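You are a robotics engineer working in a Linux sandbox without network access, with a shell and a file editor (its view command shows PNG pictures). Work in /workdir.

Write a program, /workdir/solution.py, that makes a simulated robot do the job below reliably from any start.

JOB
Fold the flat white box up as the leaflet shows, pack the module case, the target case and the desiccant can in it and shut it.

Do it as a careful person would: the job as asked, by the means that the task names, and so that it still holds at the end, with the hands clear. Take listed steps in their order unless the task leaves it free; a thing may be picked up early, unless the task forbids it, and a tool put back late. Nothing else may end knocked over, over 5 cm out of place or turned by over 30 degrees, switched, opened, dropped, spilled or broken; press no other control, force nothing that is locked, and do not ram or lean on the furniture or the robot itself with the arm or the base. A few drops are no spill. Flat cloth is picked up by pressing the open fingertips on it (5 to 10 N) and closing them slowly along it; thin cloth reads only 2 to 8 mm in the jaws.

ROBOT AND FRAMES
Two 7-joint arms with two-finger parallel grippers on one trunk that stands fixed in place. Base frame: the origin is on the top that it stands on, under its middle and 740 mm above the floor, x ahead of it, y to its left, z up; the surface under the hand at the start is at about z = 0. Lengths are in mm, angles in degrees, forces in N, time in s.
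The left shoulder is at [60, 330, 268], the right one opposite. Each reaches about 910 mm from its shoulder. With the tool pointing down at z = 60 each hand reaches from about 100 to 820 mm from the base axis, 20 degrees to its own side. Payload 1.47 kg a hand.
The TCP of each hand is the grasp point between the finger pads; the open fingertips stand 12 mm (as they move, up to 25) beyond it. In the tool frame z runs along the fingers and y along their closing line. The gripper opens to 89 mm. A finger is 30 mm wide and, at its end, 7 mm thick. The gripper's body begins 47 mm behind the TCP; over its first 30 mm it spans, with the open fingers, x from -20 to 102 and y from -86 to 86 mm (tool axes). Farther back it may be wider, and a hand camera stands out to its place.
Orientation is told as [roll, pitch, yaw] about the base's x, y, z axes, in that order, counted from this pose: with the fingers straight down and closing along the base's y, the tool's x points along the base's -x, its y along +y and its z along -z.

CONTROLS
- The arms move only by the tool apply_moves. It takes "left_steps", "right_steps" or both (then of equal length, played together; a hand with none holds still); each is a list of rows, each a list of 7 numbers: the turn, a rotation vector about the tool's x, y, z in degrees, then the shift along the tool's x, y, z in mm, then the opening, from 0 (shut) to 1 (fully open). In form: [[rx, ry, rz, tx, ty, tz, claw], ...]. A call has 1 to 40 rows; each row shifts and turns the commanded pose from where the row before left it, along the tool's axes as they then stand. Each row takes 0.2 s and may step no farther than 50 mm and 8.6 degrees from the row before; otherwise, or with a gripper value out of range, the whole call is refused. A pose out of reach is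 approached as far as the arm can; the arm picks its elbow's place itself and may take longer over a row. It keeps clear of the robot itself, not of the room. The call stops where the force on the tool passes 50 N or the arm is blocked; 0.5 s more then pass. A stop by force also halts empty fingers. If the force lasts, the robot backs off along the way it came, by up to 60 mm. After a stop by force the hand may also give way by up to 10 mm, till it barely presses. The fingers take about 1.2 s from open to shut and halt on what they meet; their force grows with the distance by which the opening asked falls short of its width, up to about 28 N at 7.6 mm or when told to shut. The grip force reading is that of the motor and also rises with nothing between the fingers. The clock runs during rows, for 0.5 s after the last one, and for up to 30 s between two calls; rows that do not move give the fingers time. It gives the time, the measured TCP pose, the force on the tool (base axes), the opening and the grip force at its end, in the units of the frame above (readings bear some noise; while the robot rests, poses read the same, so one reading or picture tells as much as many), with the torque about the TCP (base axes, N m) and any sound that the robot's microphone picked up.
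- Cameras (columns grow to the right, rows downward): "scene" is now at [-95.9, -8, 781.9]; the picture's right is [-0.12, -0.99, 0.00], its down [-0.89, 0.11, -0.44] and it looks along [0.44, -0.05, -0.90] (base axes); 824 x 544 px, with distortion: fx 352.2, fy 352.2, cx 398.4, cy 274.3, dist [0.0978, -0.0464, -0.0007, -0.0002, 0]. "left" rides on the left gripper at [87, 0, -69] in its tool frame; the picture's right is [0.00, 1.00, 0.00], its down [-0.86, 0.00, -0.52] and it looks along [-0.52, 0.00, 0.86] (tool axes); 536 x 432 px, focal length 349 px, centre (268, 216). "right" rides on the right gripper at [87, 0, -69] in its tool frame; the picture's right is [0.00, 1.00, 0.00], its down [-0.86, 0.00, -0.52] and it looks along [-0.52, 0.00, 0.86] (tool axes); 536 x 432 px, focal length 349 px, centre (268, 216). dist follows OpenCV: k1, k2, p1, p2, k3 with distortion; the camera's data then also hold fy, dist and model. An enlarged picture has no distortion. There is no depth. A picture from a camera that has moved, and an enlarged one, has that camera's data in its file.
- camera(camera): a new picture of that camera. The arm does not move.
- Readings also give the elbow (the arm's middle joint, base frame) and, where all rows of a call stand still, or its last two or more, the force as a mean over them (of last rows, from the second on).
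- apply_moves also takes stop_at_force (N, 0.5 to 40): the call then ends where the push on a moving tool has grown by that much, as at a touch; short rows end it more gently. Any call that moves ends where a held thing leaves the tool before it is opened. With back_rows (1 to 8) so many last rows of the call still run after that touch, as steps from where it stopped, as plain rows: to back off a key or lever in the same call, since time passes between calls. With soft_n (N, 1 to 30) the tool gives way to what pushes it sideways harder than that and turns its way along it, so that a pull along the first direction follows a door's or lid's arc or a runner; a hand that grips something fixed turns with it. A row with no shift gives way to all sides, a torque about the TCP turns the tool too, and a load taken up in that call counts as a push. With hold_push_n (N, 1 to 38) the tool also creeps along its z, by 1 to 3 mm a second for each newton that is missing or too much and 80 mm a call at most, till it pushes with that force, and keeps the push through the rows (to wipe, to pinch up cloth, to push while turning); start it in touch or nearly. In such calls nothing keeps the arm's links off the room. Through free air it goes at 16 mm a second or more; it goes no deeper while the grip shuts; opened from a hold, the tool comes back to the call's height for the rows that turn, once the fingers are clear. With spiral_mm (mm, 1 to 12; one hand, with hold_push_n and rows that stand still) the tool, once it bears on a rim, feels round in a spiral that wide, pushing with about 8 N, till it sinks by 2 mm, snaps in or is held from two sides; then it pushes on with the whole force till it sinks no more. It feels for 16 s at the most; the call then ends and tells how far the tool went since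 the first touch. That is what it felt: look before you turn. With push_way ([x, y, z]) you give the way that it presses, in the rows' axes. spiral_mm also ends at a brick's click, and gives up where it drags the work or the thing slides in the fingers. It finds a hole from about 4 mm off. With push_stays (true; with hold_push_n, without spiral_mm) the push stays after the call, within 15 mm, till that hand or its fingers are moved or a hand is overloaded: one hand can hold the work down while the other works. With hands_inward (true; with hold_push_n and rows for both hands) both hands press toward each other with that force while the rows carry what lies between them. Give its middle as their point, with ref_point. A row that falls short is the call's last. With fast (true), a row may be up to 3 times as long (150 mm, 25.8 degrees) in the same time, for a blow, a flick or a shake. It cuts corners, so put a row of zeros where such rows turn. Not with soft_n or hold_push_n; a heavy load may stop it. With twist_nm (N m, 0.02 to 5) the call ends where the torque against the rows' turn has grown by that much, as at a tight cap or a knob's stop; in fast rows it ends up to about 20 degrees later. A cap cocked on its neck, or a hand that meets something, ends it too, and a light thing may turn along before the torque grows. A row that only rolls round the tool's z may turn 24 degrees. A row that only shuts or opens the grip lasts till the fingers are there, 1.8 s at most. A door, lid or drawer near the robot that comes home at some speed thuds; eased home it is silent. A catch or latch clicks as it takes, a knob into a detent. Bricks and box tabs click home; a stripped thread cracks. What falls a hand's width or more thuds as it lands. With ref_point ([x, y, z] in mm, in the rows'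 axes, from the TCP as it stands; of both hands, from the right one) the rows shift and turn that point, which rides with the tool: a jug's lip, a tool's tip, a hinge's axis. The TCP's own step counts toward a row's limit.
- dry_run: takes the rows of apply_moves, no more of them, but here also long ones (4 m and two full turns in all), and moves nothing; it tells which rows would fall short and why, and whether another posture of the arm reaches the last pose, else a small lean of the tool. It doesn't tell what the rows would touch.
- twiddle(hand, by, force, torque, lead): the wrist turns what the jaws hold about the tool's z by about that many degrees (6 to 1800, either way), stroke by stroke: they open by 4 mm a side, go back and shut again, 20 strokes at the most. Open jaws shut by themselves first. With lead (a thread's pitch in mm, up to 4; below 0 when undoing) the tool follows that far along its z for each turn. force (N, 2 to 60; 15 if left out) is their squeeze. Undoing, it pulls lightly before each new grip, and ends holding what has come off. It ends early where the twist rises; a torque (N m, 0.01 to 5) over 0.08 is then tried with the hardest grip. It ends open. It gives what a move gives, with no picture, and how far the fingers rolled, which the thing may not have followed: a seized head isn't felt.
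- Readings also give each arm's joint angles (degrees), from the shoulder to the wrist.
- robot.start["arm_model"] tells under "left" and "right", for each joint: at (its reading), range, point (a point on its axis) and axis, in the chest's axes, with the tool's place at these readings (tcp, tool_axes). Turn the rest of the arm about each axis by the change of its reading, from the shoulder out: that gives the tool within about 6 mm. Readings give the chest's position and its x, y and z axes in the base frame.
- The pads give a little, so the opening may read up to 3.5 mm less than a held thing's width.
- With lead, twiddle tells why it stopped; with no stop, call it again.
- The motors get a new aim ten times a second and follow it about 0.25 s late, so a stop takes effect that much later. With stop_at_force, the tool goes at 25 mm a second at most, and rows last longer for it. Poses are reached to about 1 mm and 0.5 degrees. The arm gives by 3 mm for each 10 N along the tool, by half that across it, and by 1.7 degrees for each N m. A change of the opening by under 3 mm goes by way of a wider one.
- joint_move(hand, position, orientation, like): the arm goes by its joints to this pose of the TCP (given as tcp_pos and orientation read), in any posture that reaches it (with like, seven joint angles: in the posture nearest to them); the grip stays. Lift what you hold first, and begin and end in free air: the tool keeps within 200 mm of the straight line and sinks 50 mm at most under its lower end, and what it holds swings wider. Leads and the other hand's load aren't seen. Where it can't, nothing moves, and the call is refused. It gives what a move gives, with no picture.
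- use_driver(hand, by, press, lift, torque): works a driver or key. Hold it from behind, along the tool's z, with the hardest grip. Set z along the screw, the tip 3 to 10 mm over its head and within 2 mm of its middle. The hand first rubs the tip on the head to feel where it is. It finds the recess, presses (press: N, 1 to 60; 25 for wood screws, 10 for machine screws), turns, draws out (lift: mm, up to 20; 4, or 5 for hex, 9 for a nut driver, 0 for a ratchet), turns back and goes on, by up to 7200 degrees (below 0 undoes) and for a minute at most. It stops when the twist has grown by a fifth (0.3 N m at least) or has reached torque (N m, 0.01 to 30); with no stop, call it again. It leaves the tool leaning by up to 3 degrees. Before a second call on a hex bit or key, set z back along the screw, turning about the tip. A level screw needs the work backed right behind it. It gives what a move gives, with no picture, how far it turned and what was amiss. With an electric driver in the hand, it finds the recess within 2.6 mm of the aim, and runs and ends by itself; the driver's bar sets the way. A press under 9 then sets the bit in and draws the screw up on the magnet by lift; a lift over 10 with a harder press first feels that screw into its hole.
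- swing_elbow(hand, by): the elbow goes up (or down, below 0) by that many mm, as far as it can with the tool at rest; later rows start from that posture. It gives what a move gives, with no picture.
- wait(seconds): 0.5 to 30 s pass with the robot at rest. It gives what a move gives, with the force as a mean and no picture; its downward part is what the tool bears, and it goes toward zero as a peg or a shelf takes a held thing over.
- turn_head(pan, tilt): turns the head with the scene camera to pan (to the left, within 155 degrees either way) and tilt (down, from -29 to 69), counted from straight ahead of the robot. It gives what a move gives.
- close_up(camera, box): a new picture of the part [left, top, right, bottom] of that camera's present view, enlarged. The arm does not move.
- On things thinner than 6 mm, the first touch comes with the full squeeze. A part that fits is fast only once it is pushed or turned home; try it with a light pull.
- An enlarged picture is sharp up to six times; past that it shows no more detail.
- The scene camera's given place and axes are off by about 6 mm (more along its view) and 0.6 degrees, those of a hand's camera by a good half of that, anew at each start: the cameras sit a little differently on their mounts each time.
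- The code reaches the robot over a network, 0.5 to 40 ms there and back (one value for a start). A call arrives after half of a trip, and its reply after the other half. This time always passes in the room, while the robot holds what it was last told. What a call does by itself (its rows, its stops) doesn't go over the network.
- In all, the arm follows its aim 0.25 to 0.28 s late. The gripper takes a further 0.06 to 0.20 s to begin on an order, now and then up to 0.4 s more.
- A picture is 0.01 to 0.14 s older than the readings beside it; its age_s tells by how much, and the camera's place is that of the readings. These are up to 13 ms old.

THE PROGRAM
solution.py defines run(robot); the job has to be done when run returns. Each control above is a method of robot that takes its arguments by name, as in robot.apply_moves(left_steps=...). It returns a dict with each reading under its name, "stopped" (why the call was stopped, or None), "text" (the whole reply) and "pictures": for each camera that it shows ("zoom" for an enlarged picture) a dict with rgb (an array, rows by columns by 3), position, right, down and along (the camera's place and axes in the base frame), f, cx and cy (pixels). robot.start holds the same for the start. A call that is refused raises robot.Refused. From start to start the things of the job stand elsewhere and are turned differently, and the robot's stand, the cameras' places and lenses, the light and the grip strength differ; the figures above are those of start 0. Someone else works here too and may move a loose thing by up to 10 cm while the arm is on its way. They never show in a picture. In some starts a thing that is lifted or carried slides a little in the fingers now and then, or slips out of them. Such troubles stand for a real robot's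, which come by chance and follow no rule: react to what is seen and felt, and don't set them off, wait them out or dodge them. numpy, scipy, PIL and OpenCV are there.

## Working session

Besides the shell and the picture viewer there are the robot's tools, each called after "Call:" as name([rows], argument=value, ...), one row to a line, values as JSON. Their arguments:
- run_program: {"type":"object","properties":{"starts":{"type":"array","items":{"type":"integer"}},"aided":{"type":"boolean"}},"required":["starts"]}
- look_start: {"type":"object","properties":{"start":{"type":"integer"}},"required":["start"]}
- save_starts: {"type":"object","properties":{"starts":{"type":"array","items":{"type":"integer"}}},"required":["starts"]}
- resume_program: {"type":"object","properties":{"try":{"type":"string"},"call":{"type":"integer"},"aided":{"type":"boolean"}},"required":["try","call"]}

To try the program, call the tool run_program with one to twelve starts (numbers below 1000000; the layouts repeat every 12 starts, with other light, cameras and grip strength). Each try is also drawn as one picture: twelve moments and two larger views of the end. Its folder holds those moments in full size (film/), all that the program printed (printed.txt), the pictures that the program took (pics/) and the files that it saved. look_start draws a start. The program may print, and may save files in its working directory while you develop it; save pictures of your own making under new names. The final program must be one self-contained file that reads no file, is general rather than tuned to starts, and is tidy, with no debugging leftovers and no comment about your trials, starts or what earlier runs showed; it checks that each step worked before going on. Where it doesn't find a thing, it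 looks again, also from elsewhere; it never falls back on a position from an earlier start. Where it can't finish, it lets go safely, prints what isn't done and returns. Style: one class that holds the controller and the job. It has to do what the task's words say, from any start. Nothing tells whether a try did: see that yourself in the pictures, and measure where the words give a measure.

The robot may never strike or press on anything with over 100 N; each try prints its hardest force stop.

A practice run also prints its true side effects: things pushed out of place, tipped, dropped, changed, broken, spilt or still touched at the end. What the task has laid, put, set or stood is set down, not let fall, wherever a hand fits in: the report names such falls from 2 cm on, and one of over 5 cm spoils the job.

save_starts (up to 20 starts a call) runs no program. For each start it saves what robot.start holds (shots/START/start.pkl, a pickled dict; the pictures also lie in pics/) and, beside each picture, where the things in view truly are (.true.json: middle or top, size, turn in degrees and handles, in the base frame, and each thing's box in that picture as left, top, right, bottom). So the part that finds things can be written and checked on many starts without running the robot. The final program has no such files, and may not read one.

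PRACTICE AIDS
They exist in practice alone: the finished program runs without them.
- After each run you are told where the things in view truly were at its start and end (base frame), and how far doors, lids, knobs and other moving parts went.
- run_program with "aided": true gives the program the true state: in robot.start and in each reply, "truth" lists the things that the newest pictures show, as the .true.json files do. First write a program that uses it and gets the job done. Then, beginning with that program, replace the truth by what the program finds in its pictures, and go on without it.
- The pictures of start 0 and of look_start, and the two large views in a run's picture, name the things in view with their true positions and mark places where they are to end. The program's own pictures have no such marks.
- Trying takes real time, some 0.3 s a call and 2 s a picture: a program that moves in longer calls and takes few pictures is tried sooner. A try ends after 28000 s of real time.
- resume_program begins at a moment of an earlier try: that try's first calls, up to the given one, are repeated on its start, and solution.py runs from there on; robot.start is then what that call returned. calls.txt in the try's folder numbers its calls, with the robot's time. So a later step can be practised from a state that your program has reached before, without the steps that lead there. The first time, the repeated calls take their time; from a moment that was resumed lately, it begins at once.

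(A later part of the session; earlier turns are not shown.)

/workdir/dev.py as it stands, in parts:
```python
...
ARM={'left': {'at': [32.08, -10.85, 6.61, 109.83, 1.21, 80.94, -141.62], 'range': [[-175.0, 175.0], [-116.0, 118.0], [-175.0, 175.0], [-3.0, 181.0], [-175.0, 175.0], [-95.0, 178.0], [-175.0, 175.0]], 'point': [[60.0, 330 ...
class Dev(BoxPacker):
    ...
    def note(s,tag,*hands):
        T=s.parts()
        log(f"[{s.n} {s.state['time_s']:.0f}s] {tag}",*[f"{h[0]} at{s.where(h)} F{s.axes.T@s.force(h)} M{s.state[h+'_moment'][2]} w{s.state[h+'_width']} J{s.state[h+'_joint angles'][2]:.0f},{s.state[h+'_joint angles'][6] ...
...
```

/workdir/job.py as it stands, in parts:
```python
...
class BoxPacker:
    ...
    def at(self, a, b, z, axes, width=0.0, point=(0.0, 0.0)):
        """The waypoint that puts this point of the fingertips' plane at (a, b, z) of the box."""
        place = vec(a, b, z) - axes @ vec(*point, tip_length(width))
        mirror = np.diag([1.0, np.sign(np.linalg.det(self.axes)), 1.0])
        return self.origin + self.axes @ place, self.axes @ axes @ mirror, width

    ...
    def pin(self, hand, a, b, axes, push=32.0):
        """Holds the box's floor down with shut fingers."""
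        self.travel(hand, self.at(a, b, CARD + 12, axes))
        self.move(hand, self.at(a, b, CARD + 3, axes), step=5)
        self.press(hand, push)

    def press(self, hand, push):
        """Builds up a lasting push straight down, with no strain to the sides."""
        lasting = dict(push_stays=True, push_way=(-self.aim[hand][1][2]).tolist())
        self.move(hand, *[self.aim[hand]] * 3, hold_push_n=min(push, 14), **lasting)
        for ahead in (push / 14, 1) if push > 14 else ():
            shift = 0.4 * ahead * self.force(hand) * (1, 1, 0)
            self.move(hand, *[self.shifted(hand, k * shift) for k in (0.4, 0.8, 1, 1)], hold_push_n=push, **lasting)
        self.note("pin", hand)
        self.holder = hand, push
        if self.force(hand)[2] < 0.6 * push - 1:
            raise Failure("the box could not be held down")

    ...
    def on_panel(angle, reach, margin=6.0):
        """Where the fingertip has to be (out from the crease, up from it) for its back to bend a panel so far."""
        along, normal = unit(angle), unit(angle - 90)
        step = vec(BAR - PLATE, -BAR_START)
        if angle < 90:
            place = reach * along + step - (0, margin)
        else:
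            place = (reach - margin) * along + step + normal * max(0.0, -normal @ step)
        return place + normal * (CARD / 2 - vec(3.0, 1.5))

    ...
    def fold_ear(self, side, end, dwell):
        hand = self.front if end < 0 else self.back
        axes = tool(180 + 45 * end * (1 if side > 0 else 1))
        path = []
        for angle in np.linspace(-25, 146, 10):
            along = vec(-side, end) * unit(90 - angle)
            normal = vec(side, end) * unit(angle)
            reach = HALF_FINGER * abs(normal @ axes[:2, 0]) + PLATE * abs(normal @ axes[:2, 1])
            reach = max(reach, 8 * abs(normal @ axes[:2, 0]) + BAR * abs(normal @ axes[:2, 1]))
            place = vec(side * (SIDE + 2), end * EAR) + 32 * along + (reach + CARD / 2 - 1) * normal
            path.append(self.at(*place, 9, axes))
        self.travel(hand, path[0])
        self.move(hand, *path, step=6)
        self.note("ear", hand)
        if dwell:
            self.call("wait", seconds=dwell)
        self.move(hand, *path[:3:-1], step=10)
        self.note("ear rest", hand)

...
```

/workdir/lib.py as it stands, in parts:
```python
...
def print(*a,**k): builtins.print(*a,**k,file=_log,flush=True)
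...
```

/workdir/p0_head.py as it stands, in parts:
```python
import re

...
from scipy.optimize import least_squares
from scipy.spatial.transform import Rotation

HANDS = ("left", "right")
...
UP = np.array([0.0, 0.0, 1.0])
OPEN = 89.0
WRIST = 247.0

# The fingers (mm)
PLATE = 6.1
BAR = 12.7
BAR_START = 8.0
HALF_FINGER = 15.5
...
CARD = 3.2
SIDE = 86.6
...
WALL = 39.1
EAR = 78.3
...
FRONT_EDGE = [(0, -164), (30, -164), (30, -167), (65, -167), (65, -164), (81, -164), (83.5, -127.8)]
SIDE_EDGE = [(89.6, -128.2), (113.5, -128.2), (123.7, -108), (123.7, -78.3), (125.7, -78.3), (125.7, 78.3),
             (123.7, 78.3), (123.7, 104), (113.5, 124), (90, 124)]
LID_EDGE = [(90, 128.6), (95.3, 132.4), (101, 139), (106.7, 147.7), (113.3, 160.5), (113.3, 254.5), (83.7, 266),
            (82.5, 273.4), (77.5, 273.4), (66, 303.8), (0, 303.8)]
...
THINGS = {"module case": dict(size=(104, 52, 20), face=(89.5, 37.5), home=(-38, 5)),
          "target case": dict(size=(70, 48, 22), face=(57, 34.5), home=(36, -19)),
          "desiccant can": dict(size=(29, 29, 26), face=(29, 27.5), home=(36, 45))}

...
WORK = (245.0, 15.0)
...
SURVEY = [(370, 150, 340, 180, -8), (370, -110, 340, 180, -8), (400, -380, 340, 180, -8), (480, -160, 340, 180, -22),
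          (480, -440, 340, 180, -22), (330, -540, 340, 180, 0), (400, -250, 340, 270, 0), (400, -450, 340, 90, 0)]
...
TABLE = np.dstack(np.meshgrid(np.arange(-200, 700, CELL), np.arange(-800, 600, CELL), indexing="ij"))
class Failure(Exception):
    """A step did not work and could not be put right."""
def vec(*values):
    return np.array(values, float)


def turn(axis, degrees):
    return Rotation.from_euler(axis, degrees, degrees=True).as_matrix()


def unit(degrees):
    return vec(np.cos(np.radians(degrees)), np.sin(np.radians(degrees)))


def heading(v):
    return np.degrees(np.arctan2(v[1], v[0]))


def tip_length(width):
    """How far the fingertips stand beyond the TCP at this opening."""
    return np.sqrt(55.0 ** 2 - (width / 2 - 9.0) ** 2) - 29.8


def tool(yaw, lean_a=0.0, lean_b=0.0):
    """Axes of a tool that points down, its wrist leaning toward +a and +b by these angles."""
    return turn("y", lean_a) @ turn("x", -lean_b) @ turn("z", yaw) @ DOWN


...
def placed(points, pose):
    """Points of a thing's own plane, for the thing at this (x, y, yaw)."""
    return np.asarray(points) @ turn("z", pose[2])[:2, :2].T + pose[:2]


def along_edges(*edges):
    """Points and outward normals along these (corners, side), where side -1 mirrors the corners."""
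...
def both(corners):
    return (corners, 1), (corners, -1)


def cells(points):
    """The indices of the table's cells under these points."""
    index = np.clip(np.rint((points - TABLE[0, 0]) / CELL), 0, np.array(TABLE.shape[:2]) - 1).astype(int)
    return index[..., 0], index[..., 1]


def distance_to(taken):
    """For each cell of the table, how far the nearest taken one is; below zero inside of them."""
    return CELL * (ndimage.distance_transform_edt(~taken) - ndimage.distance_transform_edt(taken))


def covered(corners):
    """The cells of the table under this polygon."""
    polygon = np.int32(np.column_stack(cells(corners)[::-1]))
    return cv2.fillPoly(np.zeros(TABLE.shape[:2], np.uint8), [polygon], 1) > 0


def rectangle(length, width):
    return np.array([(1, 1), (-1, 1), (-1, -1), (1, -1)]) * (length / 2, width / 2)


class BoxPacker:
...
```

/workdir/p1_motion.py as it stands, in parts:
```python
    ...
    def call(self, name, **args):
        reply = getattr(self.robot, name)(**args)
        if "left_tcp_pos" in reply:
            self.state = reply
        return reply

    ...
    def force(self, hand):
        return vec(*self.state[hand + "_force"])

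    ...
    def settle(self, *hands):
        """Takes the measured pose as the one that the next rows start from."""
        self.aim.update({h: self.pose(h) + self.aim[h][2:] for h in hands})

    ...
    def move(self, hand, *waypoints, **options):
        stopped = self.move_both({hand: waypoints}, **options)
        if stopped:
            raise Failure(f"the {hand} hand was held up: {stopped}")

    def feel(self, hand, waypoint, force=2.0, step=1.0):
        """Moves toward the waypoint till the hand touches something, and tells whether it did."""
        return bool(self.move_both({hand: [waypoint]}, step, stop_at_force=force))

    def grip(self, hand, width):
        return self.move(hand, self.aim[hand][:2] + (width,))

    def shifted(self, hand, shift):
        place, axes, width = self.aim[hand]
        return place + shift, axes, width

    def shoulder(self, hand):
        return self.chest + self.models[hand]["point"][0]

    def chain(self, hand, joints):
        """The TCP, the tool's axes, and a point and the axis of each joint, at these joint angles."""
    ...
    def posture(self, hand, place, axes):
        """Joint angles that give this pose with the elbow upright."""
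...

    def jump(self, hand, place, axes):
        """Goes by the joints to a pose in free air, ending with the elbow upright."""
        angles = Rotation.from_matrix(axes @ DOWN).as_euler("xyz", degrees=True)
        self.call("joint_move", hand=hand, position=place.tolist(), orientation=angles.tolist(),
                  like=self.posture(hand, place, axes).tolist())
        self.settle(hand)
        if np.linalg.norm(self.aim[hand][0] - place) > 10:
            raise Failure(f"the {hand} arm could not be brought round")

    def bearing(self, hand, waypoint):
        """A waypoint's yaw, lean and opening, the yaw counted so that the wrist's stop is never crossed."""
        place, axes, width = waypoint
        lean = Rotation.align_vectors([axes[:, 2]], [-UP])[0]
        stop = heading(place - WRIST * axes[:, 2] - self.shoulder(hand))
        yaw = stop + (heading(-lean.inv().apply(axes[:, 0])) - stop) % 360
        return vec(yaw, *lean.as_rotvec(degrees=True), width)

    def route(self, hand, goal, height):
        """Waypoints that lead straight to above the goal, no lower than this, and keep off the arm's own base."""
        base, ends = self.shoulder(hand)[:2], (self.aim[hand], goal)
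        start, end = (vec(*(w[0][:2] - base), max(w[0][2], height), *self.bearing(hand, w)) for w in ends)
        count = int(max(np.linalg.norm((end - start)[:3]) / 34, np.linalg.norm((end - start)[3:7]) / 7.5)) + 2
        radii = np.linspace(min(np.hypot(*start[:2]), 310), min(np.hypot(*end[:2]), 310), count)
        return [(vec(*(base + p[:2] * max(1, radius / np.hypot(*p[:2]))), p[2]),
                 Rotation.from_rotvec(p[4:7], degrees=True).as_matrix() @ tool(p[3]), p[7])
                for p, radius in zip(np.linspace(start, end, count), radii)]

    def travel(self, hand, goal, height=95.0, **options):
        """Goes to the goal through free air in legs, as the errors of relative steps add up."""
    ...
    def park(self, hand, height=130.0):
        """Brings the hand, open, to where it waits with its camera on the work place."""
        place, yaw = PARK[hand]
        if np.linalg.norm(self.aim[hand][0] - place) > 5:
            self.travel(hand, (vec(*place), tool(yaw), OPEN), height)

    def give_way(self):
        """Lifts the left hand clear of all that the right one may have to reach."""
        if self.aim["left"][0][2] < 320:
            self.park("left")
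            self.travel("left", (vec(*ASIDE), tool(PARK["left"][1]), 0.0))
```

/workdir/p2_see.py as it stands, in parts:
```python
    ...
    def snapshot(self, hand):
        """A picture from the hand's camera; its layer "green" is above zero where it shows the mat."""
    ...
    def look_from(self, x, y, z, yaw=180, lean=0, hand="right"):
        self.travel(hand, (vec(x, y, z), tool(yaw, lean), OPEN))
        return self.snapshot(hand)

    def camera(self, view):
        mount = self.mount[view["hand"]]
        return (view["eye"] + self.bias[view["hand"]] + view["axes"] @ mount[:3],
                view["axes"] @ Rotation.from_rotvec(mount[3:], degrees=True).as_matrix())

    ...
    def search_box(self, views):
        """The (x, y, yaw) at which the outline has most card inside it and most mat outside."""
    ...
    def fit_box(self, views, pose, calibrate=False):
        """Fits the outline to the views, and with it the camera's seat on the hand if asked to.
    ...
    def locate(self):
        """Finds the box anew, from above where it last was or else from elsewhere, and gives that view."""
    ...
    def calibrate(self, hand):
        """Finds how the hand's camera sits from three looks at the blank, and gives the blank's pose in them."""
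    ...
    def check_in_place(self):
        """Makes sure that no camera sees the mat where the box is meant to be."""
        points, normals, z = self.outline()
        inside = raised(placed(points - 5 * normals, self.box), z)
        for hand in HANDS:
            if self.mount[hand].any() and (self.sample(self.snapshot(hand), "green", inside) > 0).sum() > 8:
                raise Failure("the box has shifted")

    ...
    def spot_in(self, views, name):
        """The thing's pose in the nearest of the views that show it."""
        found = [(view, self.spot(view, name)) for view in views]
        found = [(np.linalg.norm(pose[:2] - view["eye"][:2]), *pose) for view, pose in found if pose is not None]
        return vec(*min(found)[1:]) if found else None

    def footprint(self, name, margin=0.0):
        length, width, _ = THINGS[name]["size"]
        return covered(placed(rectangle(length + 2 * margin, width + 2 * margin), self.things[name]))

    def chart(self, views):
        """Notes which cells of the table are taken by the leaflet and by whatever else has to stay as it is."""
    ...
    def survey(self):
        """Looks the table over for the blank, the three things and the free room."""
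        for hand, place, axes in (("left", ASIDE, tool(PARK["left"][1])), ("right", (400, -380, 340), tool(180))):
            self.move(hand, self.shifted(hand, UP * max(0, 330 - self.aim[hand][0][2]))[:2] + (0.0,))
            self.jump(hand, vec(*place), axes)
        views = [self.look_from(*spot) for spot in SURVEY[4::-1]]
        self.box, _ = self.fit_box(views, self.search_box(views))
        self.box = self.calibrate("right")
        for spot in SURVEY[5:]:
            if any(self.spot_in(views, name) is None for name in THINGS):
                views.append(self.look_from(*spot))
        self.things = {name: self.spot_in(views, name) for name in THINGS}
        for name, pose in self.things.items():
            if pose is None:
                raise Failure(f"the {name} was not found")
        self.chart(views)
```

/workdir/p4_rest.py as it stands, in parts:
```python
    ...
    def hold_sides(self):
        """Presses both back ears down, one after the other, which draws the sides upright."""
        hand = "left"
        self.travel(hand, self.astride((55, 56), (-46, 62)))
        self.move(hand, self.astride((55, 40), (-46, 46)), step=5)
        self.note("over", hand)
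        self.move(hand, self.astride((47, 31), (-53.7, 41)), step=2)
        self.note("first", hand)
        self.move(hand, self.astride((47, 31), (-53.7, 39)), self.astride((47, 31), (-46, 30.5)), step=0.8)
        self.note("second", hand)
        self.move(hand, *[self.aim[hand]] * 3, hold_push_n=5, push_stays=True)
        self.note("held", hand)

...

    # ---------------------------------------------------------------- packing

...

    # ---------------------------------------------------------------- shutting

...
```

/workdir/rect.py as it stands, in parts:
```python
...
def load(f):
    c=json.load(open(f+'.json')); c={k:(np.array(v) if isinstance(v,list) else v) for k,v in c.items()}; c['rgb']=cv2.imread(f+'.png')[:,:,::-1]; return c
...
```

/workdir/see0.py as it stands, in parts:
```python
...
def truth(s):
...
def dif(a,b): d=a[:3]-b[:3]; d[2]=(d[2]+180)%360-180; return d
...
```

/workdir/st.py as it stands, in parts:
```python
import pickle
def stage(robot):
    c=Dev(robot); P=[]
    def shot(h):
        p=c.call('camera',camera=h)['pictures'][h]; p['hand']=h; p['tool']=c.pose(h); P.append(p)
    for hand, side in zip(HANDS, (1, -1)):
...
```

```bash
cd /workdir && python3 - <<'E'
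s=open('p1_motion.py').read()
s=s.replace("return vec(yaw, *lean.as_rotvec(degrees=True), width)",'return vec(yaw, *lean.as_rotvec(degrees=True) @ tool(yaw), width)')
s=s.replace("Rotation.from_rotvec(p[4:7], degrees=True).as_matrix() @ tool(p[3]), p[7])","tool(p[3]) @ Rotation.from_rotvec(p[4:7], degrees=True).as_matrix(), p[7])")
s=s.replace('''    def jump(self''','''    def body(self, hand, waypoint):
        """The elbow, and points along the middle of the arm, the hand and its camera, at this waypoint."""
        place, axes, _ = waypoint
        joints = self.chain(hand, self.posture(hand, place, axes))[2]
        spine = [joints[0] * (1, 1, 0), *joints[[0, 3, 5]],
                 *place + np.array([(0, 0, -WRIST), (0, 0, -65), (60, 0, -65)]) @ axes.T]
        return joints[3], np.linspace(spine[:-1], spine[1:], 12).reshape(-1, 3)

    def jump(self''')
open('p1_motion.py','w').write(s)
s=open('p0_head.py').read()
s=s.replace("from scipy.spatial.transform","from scipy.spatial.distance import cdist\nfrom scipy.spatial.transform")
s=s.replace("WRIST = 247.0\n","WRIST = 247.0\nMAST = np.array([(45, 0, 70)] + [(0, 0, z) for z in range(0, 600, 25)])\n")
open('p0_head.py','w').write(s)
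s=open('p4_rest.py').read()
a=s.index("    # ---------------------------------------------------------------- packing"); b=s.index("    # ---------------------------------------------------------------- shutting")
open('p6_shut.py','w').write(s[b:]+"\n"); open('p4_rest.py','w').write(s[:a])
E
cat > p3_fold.py <<'E'
    # ---------------------------------------------------------------- the box's frame

    @property
    def axes(self):
        return turn("z", self.box[2])

    def at(self, a, b, z, axes, width=0.0, point=(0.0, 0.0)):
        """The waypoint that puts this point of the fingertips' plane at (a, b, z) of the box."""
        place = vec(a, b, z) - axes @ vec(*point, tip_length(width))
        return vec(*self.box[:2], 0) + self.axes @ place, self.axes @ axes, width

    def where(self, hand):
        """Where the middle between the fingertips is now, in the box's frame."""
        place, axes = self.pose(hand)
        return (place + axes[:, 2] * tip_length(self.state[hand + "_width"]) - vec(*self.box[:2], 0)) @ self.axes

    def pin(self, hand, a, b, axes, push, height=95.0):
        """Holds the box's floor down with shut fingers."""
        self.travel(hand, self.at(a, b, height - 30, axes), height)
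        self.check_in_place()
        self.move(hand, self.at(a, b, CARD + 12, axes), step=15)
        self.move(hand, self.at(a, b, CARD + 3, axes), step=5)
        self.press(hand, push)
        self.check_in_place()

    def press(self, hand, push):
        """Builds up a lasting push straight down, with no strain to the sides."""
        lasting = dict(push_stays=True, push_way=(-self.aim[hand][1][2]).tolist())
        self.move(hand, *[self.aim[hand]] * 3, hold_push_n=min(push, 14), **lasting)
        for ahead in (push / 14, 1) if push > 14 else ():
            shift = 0.4 * ahead * self.force(hand) * (1, 1, 0)
            self.move(hand, *[self.shifted(hand, k * shift) for k in (0.4, 0.8, 1, 1)], hold_push_n=push, **lasting)
        self.note("pin", hand)
        self.holder = hand, push
        if self.force(hand)[2] < 0.6 * push - 1:
            raise Failure("the box could not be held down")

    def unpin(self, hand):
        self.holder = None
        self.move(hand, self.shifted(hand, 30 * UP), step=15)
        self.settle(hand)

    # ---------------------------------------------------------------- folding flat panels

    def edge_spot(self, crease, outward, yaw):
        """A function (out, z) that gives the waypoint with a finger's back that far out from the crease."""
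        def spot(out, z):
            return self.at(*(crease + (out + PLATE) * outward), z, tool(yaw))
        return spot

    def touch_down(self, hand, spot, out):
        """Feels for the mat beside a panel and takes it as this hand's zero of height."""
        self.move(hand, spot(out, 12), spot(out, 5), step=8)
        touched = self.feel(hand, spot(out, -5), step=0.7)
        self.note("mat", hand)
        if not touched or abs(self.where(hand)[2]) > 4:
            raise Failure("the mat was not felt beside the panel")
        self.bias[hand][2] -= self.where(hand)[2] + 0.3
        self.settle(hand)

    def lift_panel(self, hand, spot, reach, squeeze, top):
        """Presses on the edge of a flat panel and takes it up by friction, till a finger fits under it."""
        def arc(*angles, below=0.3):
            return [spot(reach * out - 2, reach * up - below) for out, up in map(unit, angles)]

        self.travel(hand, spot(reach + 7, 20), 60)
        self.touch_down(hand, spot, reach + 7)
        inward = self.aim[hand][1].T @ (spot(0, 0)[0] - spot(1, 0)[0])
        for more in (0, 2, 4):
            self.move(hand, spot(reach + 4, -0.3), *arc(0), step=3)
            self.note("edge", hand)
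            self.move(hand, *arc(0, 0, 0, 0, 13, 26, 38), step=3, hold_push_n=squeeze + more, push_way=inward.tolist())
            self.note("lifted", hand)
            if np.linalg.norm(self.pose(hand)[0] - self.aim[hand][0]) < 14:
                self.move(hand, *arc(*np.linspace(54, top, 3), below=5), step=3)
                self.note("on", hand)
            self.move(hand, spot(reach + 7, 0.8 * reach), step=8)
            self.settle(hand)
            self.move(hand, spot(reach + 7, 0.8 * reach), spot(reach + 7, 1), step=8)
            if not self.feel(hand, spot(reach - 8, 1), force=3, step=3):
                return self.note("rest", hand)
            self.note("still low", hand)
        raise Failure("a panel would not come up")

    @staticmethod
    def on_panel(angle, reach, margin=6.0):
        """Where the fingertip has to be (out from the crease, up from it) for its back to bend a panel so far."""
        along, normal = unit(angle), unit(angle - 90)
        step = vec(BAR - PLATE, -BAR_START)
        if angle < 90:
            place = reach * along + step - (0, margin)
        else:
            place = (reach - margin) * along + step + normal * max(0.0, -normal @ step)
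        return place + normal * (CARD / 2 - vec(3.0, 1.5))

    def push_over(self, hand, spot, top, dwell):
        """Bends a wall that already stands off the table on to this angle, and keeps it there a while."""
        arc = [self.on_panel(angle, WALL) for angle in np.linspace(20, top, 9)]
        arc = [spot(out, max(1.0, z + CARD / 2)) for out, z in arc]
        self.move(hand, *arc, step=4)
        self.note("bent", hand)
        self.call("wait", seconds=dwell)
        self.move(hand, *arc[:2:-1], step=6)
        self.note("after", hand)

    # ---------------------------------------------------------------- the sides and their ears

    def stance(self):
        """Chooses the side to raise next, the hands' roles and their places, for the most room all round."""
        room, choices = self.room(), []
        for side, (hand, holder), b in product(self.flat_sides, (HANDS, HANDS[::-1]), (-58, -30, 0, 30, 58)):
            for yaw in (90, 270):
                spot = self.edge_spot(vec(side * SIDE, b), vec(side, 0), yaw)
                ends = [self.margin(hand, spot(out, 35)) for out in (-20, WALL + 7)]
                lifter = np.vstack([body for _, body in ends])
                gap = min(ends[0][0], ends[1][0], 3 * room[cells(spot(WALL + 7 + BAR, 0)[0][:2])] + 15)
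                for pin_yaw, lean in product((0, 90, 180, 270), (-20, -10, 0, 10, 20)) if gap > -20 else ():
                    pin = -64 * side, b, tool(pin_yaw, -5 * side, lean)
                    margin, body = self.margin(holder, self.at(*pin[:2], 35, pin[2]))
                    score = min(gap, margin, cdist(body, lifter).min() - 110, 30) - 0.2 * abs(lean) - 0.02 * abs(b)
                    choices.append((score, side, hand, spot, holder, pin, (yaw, pin_yaw, lean, b, gap, margin)))
        if not choices:
            raise Failure("there is no room to get at the sides")
        best = max(choices, key=lambda choice: choice[0])
        self.note(f"stance {best[0]:.0f} side {best[1]} lifter {best[2]} {np.array(best[6])}")
        return best[1:6]

    def margin(self, hand, waypoint):
        """How much room the arm has to spare at this waypoint, and points along it."""
        place, axes, _ = waypoint
        elbow, body = self.body(hand, waypoint)
        wrist = place - WRIST * axes[:, 2] - self.shoulder(hand)
        from_stop = 180 - abs(self.bearing(hand, waypoint)[0] - heading(wrist) - 180)
        lens = place + axes @ (102, 0, -62)
        return min(440 - elbow[1], np.hypot(*wrist[:2]) - 220, cdist(body, MAST).min() - 75, 2 * from_stop - 15,
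                   self.leaflet[cells(lens[:2])] + 0.4 * lens[2]), body

    def raise_side(self):
        side, hand, spot, holder, pin = self.stance()
        height = 60 if len(self.flat_sides) == 2 else 85
        for each in HANDS[::-1]:
            self.park(each)
        if spot(0, 0)[0][0] < self.box[0]:
            self.travel(hand, spot(WALL + 7, 35), height)
        self.pin(holder, *pin, 32, height)
        self.lift_panel(hand, spot, WALL, 16, 85)
        self.flat_sides.remove(side)
        self.push_over(hand, spot, 136, 10)
        self.unpin(holder)
        for each in sorted(HANDS, key=lambda h: -self.aim[h][0][0]):
            self.park(each, 80)

    def plan_slide(self, grip):
        """Poses that lead the blank to the work place past all else, with this point of it in the hand's reach."""
        places = np.reshape(np.meshgrid(np.arange(80, 330, 10), np.arange(-200, 300, 10)), (2, -1)).T
        points = along_edges(*both(FRONT_EDGE + SIDE_EDGE + LID_EDGE))[0][::2]
        points[:, 0] = np.clip(points[:, 0], *[side * (130 if side in self.flat_sides else 100) for side in (-1, 1)])
        room, feet = self.room(), [(0, 0)] + [self.shoulder(hand)[:2] for hand in HANDS]
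        foot_room = cdist(TABLE.reshape(-1, 2), feet).min(1).reshape(room.shape)
        yaw = (self.box[2] + 90) % 360 - 90
        yaws = np.linspace(yaw, 0, int(max(abs(yaw) / 5, np.linalg.norm(self.box[:2] - self.work[:2]) / 15)) + 3)
        hops, cost, back = cdist(places, places) ** 2, np.sum((places - self.box[:2]) ** 2, axis=1), []
        for yaw in yaws[1:-1]:
            under, hold = cells(places[:, None] + placed(points, (0, 0, yaw))), places + placed(grip, (0, 0, yaw))
            lacks = np.maximum(0, [14 - room[under].min(1), 135 - hold[:, 0], 260 - cdist(hold, feet[2:])[:, 0]])
            options = cost + 30 * np.sum(lacks ** 2, axis=0) + np.maximum(0, 60 - foot_room[under]).sum(1) / 10 + hops
            back.append(options.argmin(1))
            cost = options.min(1)
        index, path = cdist(places, [self.work[:2]]).argmin(), [self.work[:2]]
        for choice in back[::-1]:
            index = choice[index]
            path.append(places[index])
        path = np.array(path + [self.box[:2]])[::-1]
        path[1:-1] = (path[:-2] + 2 * path[1:-1] + path[2:]) / 4
        return np.column_stack([path, yaws])

    def carry(self):
        """Takes the blank by a standing side and brings it toward the work place, as far as one grip allows."""
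        hand = "right"
        side = max({1, -1} - set(self.flat_sides), key=lambda s: s * self.axes[0, 0])
        a, b, lean = side * (SIDE + 2.5), 40, 10 * side
        path = self.plan_slide((a, b))
        path = path if abs(path[0, 2]) < 90 else path[:len(path) * 2 // 3]
        yaw = 270 if abs(path[-1, 2] - path[0, 2]) < 90 or self.axes[0, 0] > 0 else 90
        axes, lifted = tool(yaw, lean), turn("x", 2) @ tool(yaw, lean)
        self.travel(hand, self.at(a + 3 * side, b, 52, axes, 40))
        self.check_in_place()
        if self.feel(hand, self.at(a, b, 18, axes, 40), force=5, step=5):
            raise Failure("the fingers did not go over the side")
        self.move(hand, self.at(a, b, 14, axes))
        self.pinch(hand, CARD, "the side")
        self.move(hand, self.at(a, b, 31, lifted), step=6)
        waypoints = []
        for self.box in path:
            waypoints.append(self.at(a, b, 31, lifted))
        for leg in np.array_split(np.arange(len(path)), len(path) // 10 + 1):
            self.move(hand, *[waypoints[k] for k in leg], step=10, angle=3, laden=True)
            self.settle(hand)
            self.note("carried", hand)
        self.move(hand, self.at(a, b, 14, axes), step=6)
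        self.grip(hand, 30)
        self.move(hand, self.shifted(hand, 50 * UP))

    def pinch(self, hand, thickness, what, within=3.0):
        """Shuts the fingers and makes sure that they hold something of this thickness."""
        self.grip(hand, 0)
        self.note("pinched " + what, hand)
        if not max(1.0, thickness - within) < self.state[hand + "_width"] < thickness + within:
            raise Failure(f"{what} is not between the fingers")

    def bring_in(self):
        """Sees to it that the blank lies square at the work place, and gives a view of it there."""
        for _ in range(5):
            view = self.locate()
            if np.linalg.norm(self.box[:2] - self.work[:2]) < 8 and abs(heading(self.axes[:, 0])) < 3:
                return view
            self.carry()
        raise Failure("the blank could not be brought to the work place")

    def first_side(self):
        if len(self.flat_sides) == 2:
            self.locate()
            self.raise_side()

    def match_hands(self):
        """Has both hands look at the blank, so that they agree on where it is."""
        self.bring_in()
        self.give_way()
        self.box = self.calibrate("right")
        self.park("right")
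        self.park("left")
        shift = placed((0, 60), self.box) - placed((0, 60), self.calibrate("left"))
        if np.linalg.norm(shift) > 7:
            raise Failure("the hands do not agree on where the blank is")
        self.bias["left"][:2] += shift
        self.settle("left")

    def second_side(self):
        if self.flat_sides:
            self.bring_in()
            self.raise_side()

    def fold_ear(self, hand, side, end):
        axes = tool(180 + 90 * end) if side > 0 else tool(180 + 45 * end, 4, -3 * end)
        path = []
        for angle in np.linspace(-22, 146, 10):
            along, normal = vec(-side, end) * unit(90 - angle), vec(side, end) * unit(angle)
            reach = max(np.array([(HALF_FINGER, PLATE), (8, BAR)]) @ np.abs(normal @ axes[:2, :2]))
            place = vec(side * (SIDE + 2), end * EAR) + 32 * along + (reach + CARD / 2 - 1) * normal
            path.append(self.at(*place, 9, axes))
        self.travel(hand, path[0], 80)
        self.move(hand, *path, step=6)
        self.note("ear", hand)
        self.call("wait", seconds=5)
        self.move(hand, *path[:3:-1], step=10)
        self.note("ear rest", hand)

    def fold_ears(self, end):
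        """Folds both ears in at the back (end 1) or at the front (end -1)."""
        hand, holder = HANDS[::end]
        self.bring_in()
        self.park("right")
        self.pin(holder, 0, -30 * end, tool(180, 0, -10 * end), 12)
        for side in (-1, 1):
            self.fold_ear(hand, side, end)
        self.park(hand, 80)
        self.unpin(holder)
        self.park(holder, 80)

E
cat > p5_pack.py <<'E'
    # ---------------------------------------------------------------- the things

    def find(self, name):
        """Looks for the thing where it last was, and then all over the table."""
        base = self.shoulder("right")[:2]
        out = self.things[name][:2] - base + (30, 0)
        above = base + out * np.clip(np.linalg.norm(out), 290, 500) / np.linalg.norm(out)
        for spot in [(*above, 300, 180 + heading(out) / 2)] + SURVEY[1:] + SURVEY[:1]:
            pose = self.spot(self.look_from(*spot), name)
            if pose is not None:
                self.things[name] = pose
                return
            self.give_way()
        raise Failure(f"the {name} was not found")

    def grasp(self, name, yaw, lean, lift=0.0):
        """The waypoint with the open fingers round the thing, or so far above it; lean is toward the camera."""
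        axes, width = turn("z", yaw) @ tool(0, -lean), THINGS[name]["size"][1]
        tips = vec(*self.things[name][:2], 5.5 + 13.5 * abs(unit(lean)[1]) + lift)
        return tips - tip_length(width) * axes[:, 2], axes, width + 22

    def approach(self, name):
        """The yaw and the lean at which the hand has the most room to take the thing."""
        room, choices = self.room(but=name), []
        for spin, lean in product(range(0, 360, 15 if name == "desiccant can" else 180), (0, 10, -10, -20, -30)):
            yaw = self.things[name][2] + spin
            place, axes, width = waypoint = self.grasp(name, yaw, lean)
            fingers = placed(rectangle(2 * HALF_FINGER, width + 2 * BAR), (*self.things[name][:2], yaw))
            housing = place + np.array([(-55, 0, -100), (0, -70, -50), (0, 70, -50)]) @ axes.T
            gap = min(self.margin("right", waypoint)[0], room[cells(fingers)].min() + 20,
                      min(self.leaflet[cells(housing[:, :2])]) + 15, 25)
            choices.append((gap - (0.1 * lean if lean >= 0 else 5 - 0.2 * lean), spin, lean))
        self.note(f"approach {name} {self.things[name]} {np.array(max(choices))}")
        return max(choices)[1:]

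    def pick(self, name):
        """Takes the thing, after a last look from close above it, and gives the hand's yaw and lean."""
        hand = "right"
        for _ in range(4):
            spin, lean = self.approach(name)
            yaw = self.things[name][2] + spin
            self.travel(hand, self.grasp(name, yaw, lean, 60), 120)
            pose = self.spot(self.snapshot(hand), name)
            if pose is not None and np.linalg.norm(pose[:2] - self.things[name][:2]) < 20:
                if name != "desiccant can":
                    yaw += (pose[2] - yaw + 90) % 180 - 90
                self.things[name] = pose
                self.move(hand, self.grasp(name, yaw, lean, 32), step=12)
                if not self.feel(hand, self.grasp(name, yaw, lean), force=4, step=4):
                    self.pinch(hand, THINGS[name]["size"][1] - 1, "the " + name, 4)
                    return yaw, lean
            self.find(name)
        raise Failure(f"the {name} could not be taken")

    def set_down(self, name, yaw, lean, floor=0.0):
        """Lowers the thing till it stands at its place, and lets go."""
        hand = "right"
        self.move(hand, self.grasp(name, yaw, lean, floor + 12)[:2] + (0.0,), step=8, laden=True)
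        self.feel(hand, self.grasp(name, yaw, lean, floor - 5)[:2] + (0.0,))
        self.note("set", hand)
        self.grip(hand, THINGS[name]["size"][1] + 9)
        self.move(hand, self.shifted(hand, 55 * UP))

    def free_place(self, points, wish, room, allowed=True):
        """The place nearest to the wish at which a thing with this outline has room."""
        places = TABLE[::2, ::2][np.broadcast_to(allowed, TABLE.shape[:2])[::2, ::2]]
        places = places[np.linalg.norm(places - wish, axis=1) < 400]
        lack = np.maximum(0, -room[cells(places[:, None] + points)].min(1))
        return places[np.argmin(np.linalg.norm(places - wish, axis=1) + 20 * lack)]

    def set_aside(self, name):
        """Moves the thing to a free place that is out of the way and easy to reach."""
        yaw, lean = self.pick(name)
        pose, (length, width, _) = self.things[name], THINGS[name]["size"]
        reach = np.linalg.norm(TABLE - self.shoulder("right")[:2], axis=2)
        corners = placed(rectangle(length, width), (0, 0, pose[2]))
        points = np.linspace(corners, np.roll(corners, 1, axis=0), 5).reshape(-1, 2)
        room = np.minimum(self.room(but=name) - 22, self.work_room() - 20)
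        pose[:2] = self.free_place(points, pose[:2], room, (reach > 275) & (self.leaflet > 90))
        self.note(f"aside {pose}")
        self.travel("right", self.grasp(name, yaw, lean, 32)[:2] + (0.0,), 0, laden=True)
        self.set_down(name, yaw, lean)

    def work_room(self):
        """For each cell of the table, how far it is from the room that the folding takes."""
        return distance_to(covered(placed(rectangle(290, 510) + (0, 65), self.work)))

    def clear_space(self):
        """Chooses the work place and takes the things to be packed out of it."""
        points = np.vstack([along_edges(*both(FRONT_EDGE + SIDE_EDGE + LID_EDGE))[0][::4],
                            [(150, 0), (132, -110), (132, 110), (-15, -182), (15, -182)]])
        self.work = vec(*self.free_place(points, WORK, distance_to(self.taken) - 5), 0)
        self.note(f"work {self.work}")
        for name in THINGS:
            if self.work_room()[self.footprint(name)].min() < 5:
                self.set_aside(name)

E
cat > p7_run.py <<'E'
    # ---------------------------------------------------------------- the job

    def withdraw(self):
        """Lets go of everything and brings both hands clear."""
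        self.holder = None
        for hand in HANDS:
            self.settle(hand)
            if self.state[hand + "_width"] > 1:
                self.grip(hand, min(OPEN, self.state[hand + "_width"] + 16))
            self.move(hand, self.shifted(hand, 50 * UP), step=12)
        for hand in sorted(HANDS, key=lambda h: -self.aim[h][0][0]):
            self.park(hand)

    def attempt(self, step, tries=4):
        """Does a step, and begins it anew if it goes wrong."""
        for left in reversed(range(tries)):
            try:
                return step()
            except Failure as trouble:
                self.note(f"TROUBLE {trouble}", *HANDS)
                self.withdraw()
                if not left:
                    raise

E
cat > mk2.sh <<'E'
#!/bin/bash
cd /workdir; cat p[0-7]_*.py > job.py; cat job.py dev.py st.py > solution.py; python3 -m py_compile solution.py; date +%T
E
./mk2.sh
cat > t5.py <<'E'
from off import *
from see0 import truth,dif
import pickle,time,sys
class R: start={'arm_model':ARM,'chest position':[0,0,268],**{h+k:v for h in HANDS for k,v in (('_tcp_pos',[0,0,0]),('_orientation',[0,0,0]),('_width',89))}}
out=[]
for s in range(12):
    c=BoxPacker(R); c.note=lambda t,*h: print('   ',t)
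    V=[]
    for p in pickle.load(open(f'runs/051_start{s}/P.pkl','rb')):
        c.call=lambda *a,**k:{'pictures':{p['hand']:p}}; V.append(c.snapshot(p['hand']))
    tr,T=truth(s); t=time.time()
    p0=c.search_box(V[:5]); c.box,sh=c.fit_box(V[4:],p0,True)
    c.things={n:c.spot_in(V[1:5],n) for n in THINGS}
    if s==3: c.things['desiccant can']=vec(185,-421,0)
    print(s,dif(p0,tr),dif(c.box,tr),round(sh,2),c.mount['right'],*c.things.values())
    c.chart(V); c.set_aside=lambda n: print('    aside',n); c.clear_space(); side=c.stance()[0]; c.flat_sides.remove(side)
    for n in THINGS: c.approach(n)
    im=np.zeros(c.taken.shape+(3,),np.uint8); im[c.room()<0]=90; im[c.leaflet<0]+=np.uint8((80,0,0))
    if s==10: c.things['desiccant can']=vec(360,-230,0)
    path=c.plan_slide((side*89,40)); H=np.array(FRONT_EDGE+SIDE_EDGE+LID_EDGE); O=np.vstack([H,H[::-1]*(-1,1)])
    for k,p in enumerate(path):
        if k%4==0 or k==len(path)-1: cv2.polylines(im,[np.int32(np.column_stack(cells(placed(O,p))[::-1]))],True,(0,255*k/len(path),255-255*k/len(path)))
        cv2.circle(im,tuple(map(int,cells(placed((side*89,40),p))[::-1])),2,(255,255,255),-1)
    for f,r in (((0,0),24),((60,330),31),((60,-330),31)): cv2.circle(im,tuple(map(int,cells(vec(*f))[::-1])),r,(255,255,0))
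    out.append(cv2.resize(im[::-1,::-1],None,fx=.6,fy=.6,interpolation=cv2.INTER_AREA))
    c.box=c.work; c.stance(); print('    t',round(time.time()-t))
cv2.imwrite('pics/m.png',np.vstack([np.hstack(out[i:i+3]) for i in range(0,12,3)]))
E
sed -i "1s/.*/exec(open('job_v2.py').read())/" see0.py; python3 t5.py
```

```text
17:41:46
0 [-3.4   1.89  0.07] [ 0.14 -1.57 -0.01] 0.85 [-0.1   3.23  5.66  0.23  0.14  0.17] [ 516.68 -288.35  141.67] [ 328.1  -383.82   11.08] [ 307.99 -313.45  177.07]
    work [228.  12.   0.]Traceback (most recent call last):
  File "/workdir/t5.py", line 16, in <module>
    c.chart(V); c.set_aside=lambda n: print('    aside',n); c.clear_space(); side=c.stance()[0]; c.flat_sides.remove(side)
                                                                                  ~~~~~~~~^^
  File "<string>", line 624, in stance
NameError: name 'product' is not defined
```

View /workdir/pics/m.png

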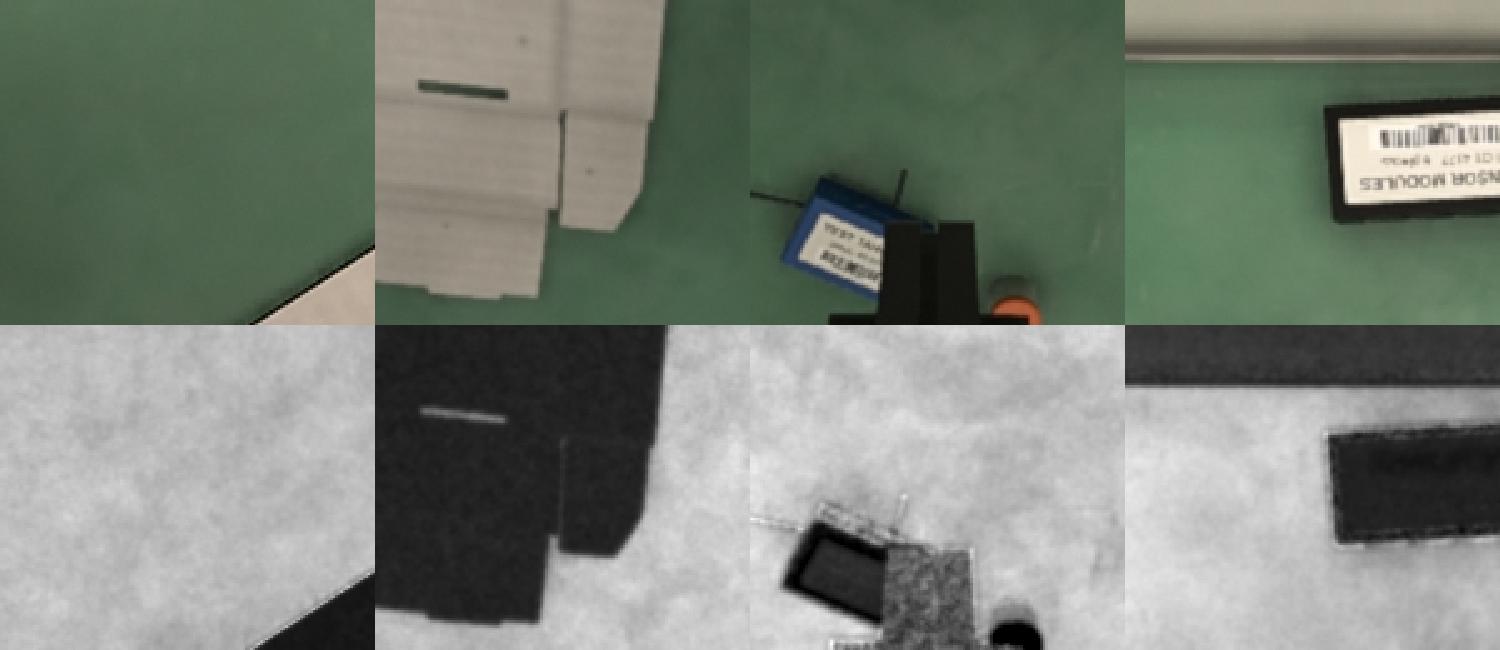

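```bash
cd /workdir && sed -i 's/^import re$/import re\nfrom itertools import product/' p0_head.py && ./mk2.sh && rm pics/m.png; sed -i 's/,c.mount\[.right.\],\*c.things.values())/)/' t5.py; python3 t5.py 2>&1 | cut -c1-130
```

```text
17:41:57
0 [-3.4   1.89  0.07] [ 0.14 -1.57 -0.01] 0.85
    work [228.  12.   0.]
    stance 18 side -1 lifter right [ 90.   180.    10.    30.    94.56  20.51]
    approach module case [ 516.68 -288.35  141.67] [ 25. 180.   0.]
    approach target case [ 328.1  -383.82   11.08] [ 25. 180.   0.]
    approach desiccant can [ 307.99 -313.45  177.07] [ 25. 345.   0.]
    stance 28 side 1 lifter left [ 90.   270.   -10.     0.    69.    48.24]
    t 7
1 [-2.99  2.15 -1.06] [0.72 1.83 0.09] 0.86
    work [244.  16.   0.]
    stance 16 side 1 lifter left [ 90.     0.    20.    30.   105.31  21.06]
    approach module case [ 255.14 -560.9   169.59] [ 25. 180.   0.]
    approach target case [ 279.77 -408.88   11.34] [ 24. 180.  10.]
    approach desiccant can [ 577.04 -315.73   89.82] [ 25. 345.   0.]
    stance 11 side -1 lifter right [270.   180.    20.    30.    18.3   16.82]
    t 7
2 [-8.06  2.94  0.75] [ 0.88 -0.62 -0.04] 0.94
    work [244.  16.   0.]
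    stance 29 side -1 lifter left [90.   90.    0.   58.   34.46 38.4 ]
    approach module case [510.19 -83.28 142.27] [ 24. 180.   0.]
    approach target case [ 386.7  -248.49   94.94] [ 25. 180.   0.]
    approach desiccant can [ 258.27 -283.4   175.82] [24. 45. 10.]
    stance 28 side 1 lifter left [ 90.   270.   -10.     0.   131.5   62.82]
    t 7
3 [2.08 6.85 1.  ] [1.81 0.99 0.06] 0.93
    work [244.  16.   0.]
    stance 29 side 1 lifter left [ 90.     0.     0.    58.   107.81  30.44]
    approach module case [ 507.42 -381.56   93.97] [ 25. 180.   0.]
    approach target case [ 227.79 -336.22   63.44] [ 14.   0. -30.]
    approach desiccant can [ 185. -421.    0.] [ 14. 285. -30.]
    stance 11 side -1 lifter right [270.   180.    20.    30.    18.3   23.12]
    t 8
4 [ 0.76  3.96 -1.69] [-0.04 -2.37  0.37] 0.7
    work [244.  16.   0.]
    stance 27 side 1 lifter left [ 90.   270.   -10.   -58.    56.97  30.09]
    approach module case [ 596.21 -381.63   93.67] [ 17.17 180.     0.  ]
    approach target case [ 458.72 -285.78   54.9 ] [ 25. 180.   0.]
    approach desiccant can [ 458.76 -372.44    0.35] [ 25. 330.   0.]
    stance 11 side -1 lifter right [270.   180.    20.    30.    18.3   36.82]
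    t 7
5 [ 1.09  2.22 -0.18] [ 0.06  0.02 -0.05] 0.8
    work [244.  16.   0.]
    stance 13 side 1 lifter right [ 90.     0.   -10.    58.    31.87  16.58]
    approach module case [ 411.82 -605.5   126.48] [16.  0.  0.]
    approach target case [ 365.34 -452.03  125.96] [ 25. 180.   0.]
    approach desiccant can [ 250.07 -412.06    0.52] [ 24. 195.  10.]
    stance 11 side -1 lifter right [270.   180.    20.    30.    18.3   28.82]
    t 7
6 [ 4.  2. -1.] [ 1.18 -2.39  0.02] 0.66
    work [244.  16.   0.]
    stance 15 side 1 lifter right [270.    90.   -20.     0.    87.44  19.02]
    approach module case [ 560.68 -505.19   98.15] [ 25. 180.   0.]
    approach target case [ 430.67 -292.12  116.08] [ 25. 180.   0.]
    approach desiccant can [ 313.21 -496.73   46.02] [ 25. 345.   0.]
    stance 11 side -1 lifter right [270.   180.    20.    30.    18.3   18.82]
    t 7
7 [ 5.1  -0.91  0.56] [-0.35 -0.99  0.14] 1.0
    work [244.  16.   0.]
    stance 30 side -1 lifter right [90.   90.    0.    0.   82.58 37.19]
    approach module case [ 396.77 -434.01   73.8 ] [ 25. 180.   0.]
    approach target case [ 288.67 -376.02  166.52] [24.  0. 10.]
    approach desiccant can [ 332.13 -226.98  129.04] [ 25. 315.   0.]
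    stance 29 side 1 lifter right [90.    0.    0.   58.   49.86 36.41]
    t 9
8 [ 4.37  0.07 -2.02] [ 1.14 -0.95  0.03] 0.85
    work [244.  16.   0.]
    aside module case
    stance 26 side -1 lifter right [ 90.   180.    10.    58.   109.15  28.97]
    approach module case [ 374.47 -216.76  119.99] [ 25. 180.   0.]
    approach target case [ 432.52 -398.41  115.23] [ 25. 180.   0.]
    approach desiccant can [ 531.69 -240.59   90.43] [ 25. 345.   0.]
    stance 29 side 1 lifter right [90.    0.    0.   58.   49.86 36.41]
    t 12
9 [3.21 2.09 1.15] [-0.16  0.49  0.03] 0.7
    work [244.  16.   0.]
    stance 29 side 1 lifter left [ 90.    90.     0.   -30.    86.57  44.78]
    approach module case [ 450.26 -342.68  175.69] [25.  0.  0.]
    approach target case [ 249.26 -391.83   73.74] [ 13.14 180.   -30.  ]
    approach desiccant can [ 584.31 -243.25   90.48] [ 25. 345.   0.]
    stance 11 side -1 lifter right [270.   180.    20.    30.    18.3   30.82]
    t 7
10 [-2.18 -2.39  0.42] [ 1.88 -2.12 -0.52] 0.83
    work [244.  16.   0.]
    aside target case
    aside desiccant can
    stance 25 side -1 lifter left [ 90.   180.    20.    30.    34.66  58.82]
    approach module case [ 419.53 -355.86   59.43] [ 25. 180.   0.]
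    approach target case [ 186.31 -190.55   79.5 ] [ 16.   0. -20.]
    approach desiccant can [361.8   75.54  89.44] [ 22.25 300.    10.  ]
    stance 29 side 1 lifter right [90.    0.    0.   58.   45.   36.41]
    t 10
11 [-2.33 -3.69 -0.47] [ 1.45 -1.72  0.08] 0.85
    work [236.  16.   0.]
    stance 30 side 1 lifter left [90.   90.    0.    0.   63.82 35.51]
    approach module case [ 461.29 -549.06  173.45] [ 25. 180.   0.]
    approach target case [ 155.87 -499.34  146.7 ] [16.29  0.   10.  ]
    approach desiccant can [ 472.69 -304.     90.09] [ 25. 210.   0.]
    stance 9 side -1 lifter right [270.   270.    10.    30.    13.35  80.18]
    t 8
```

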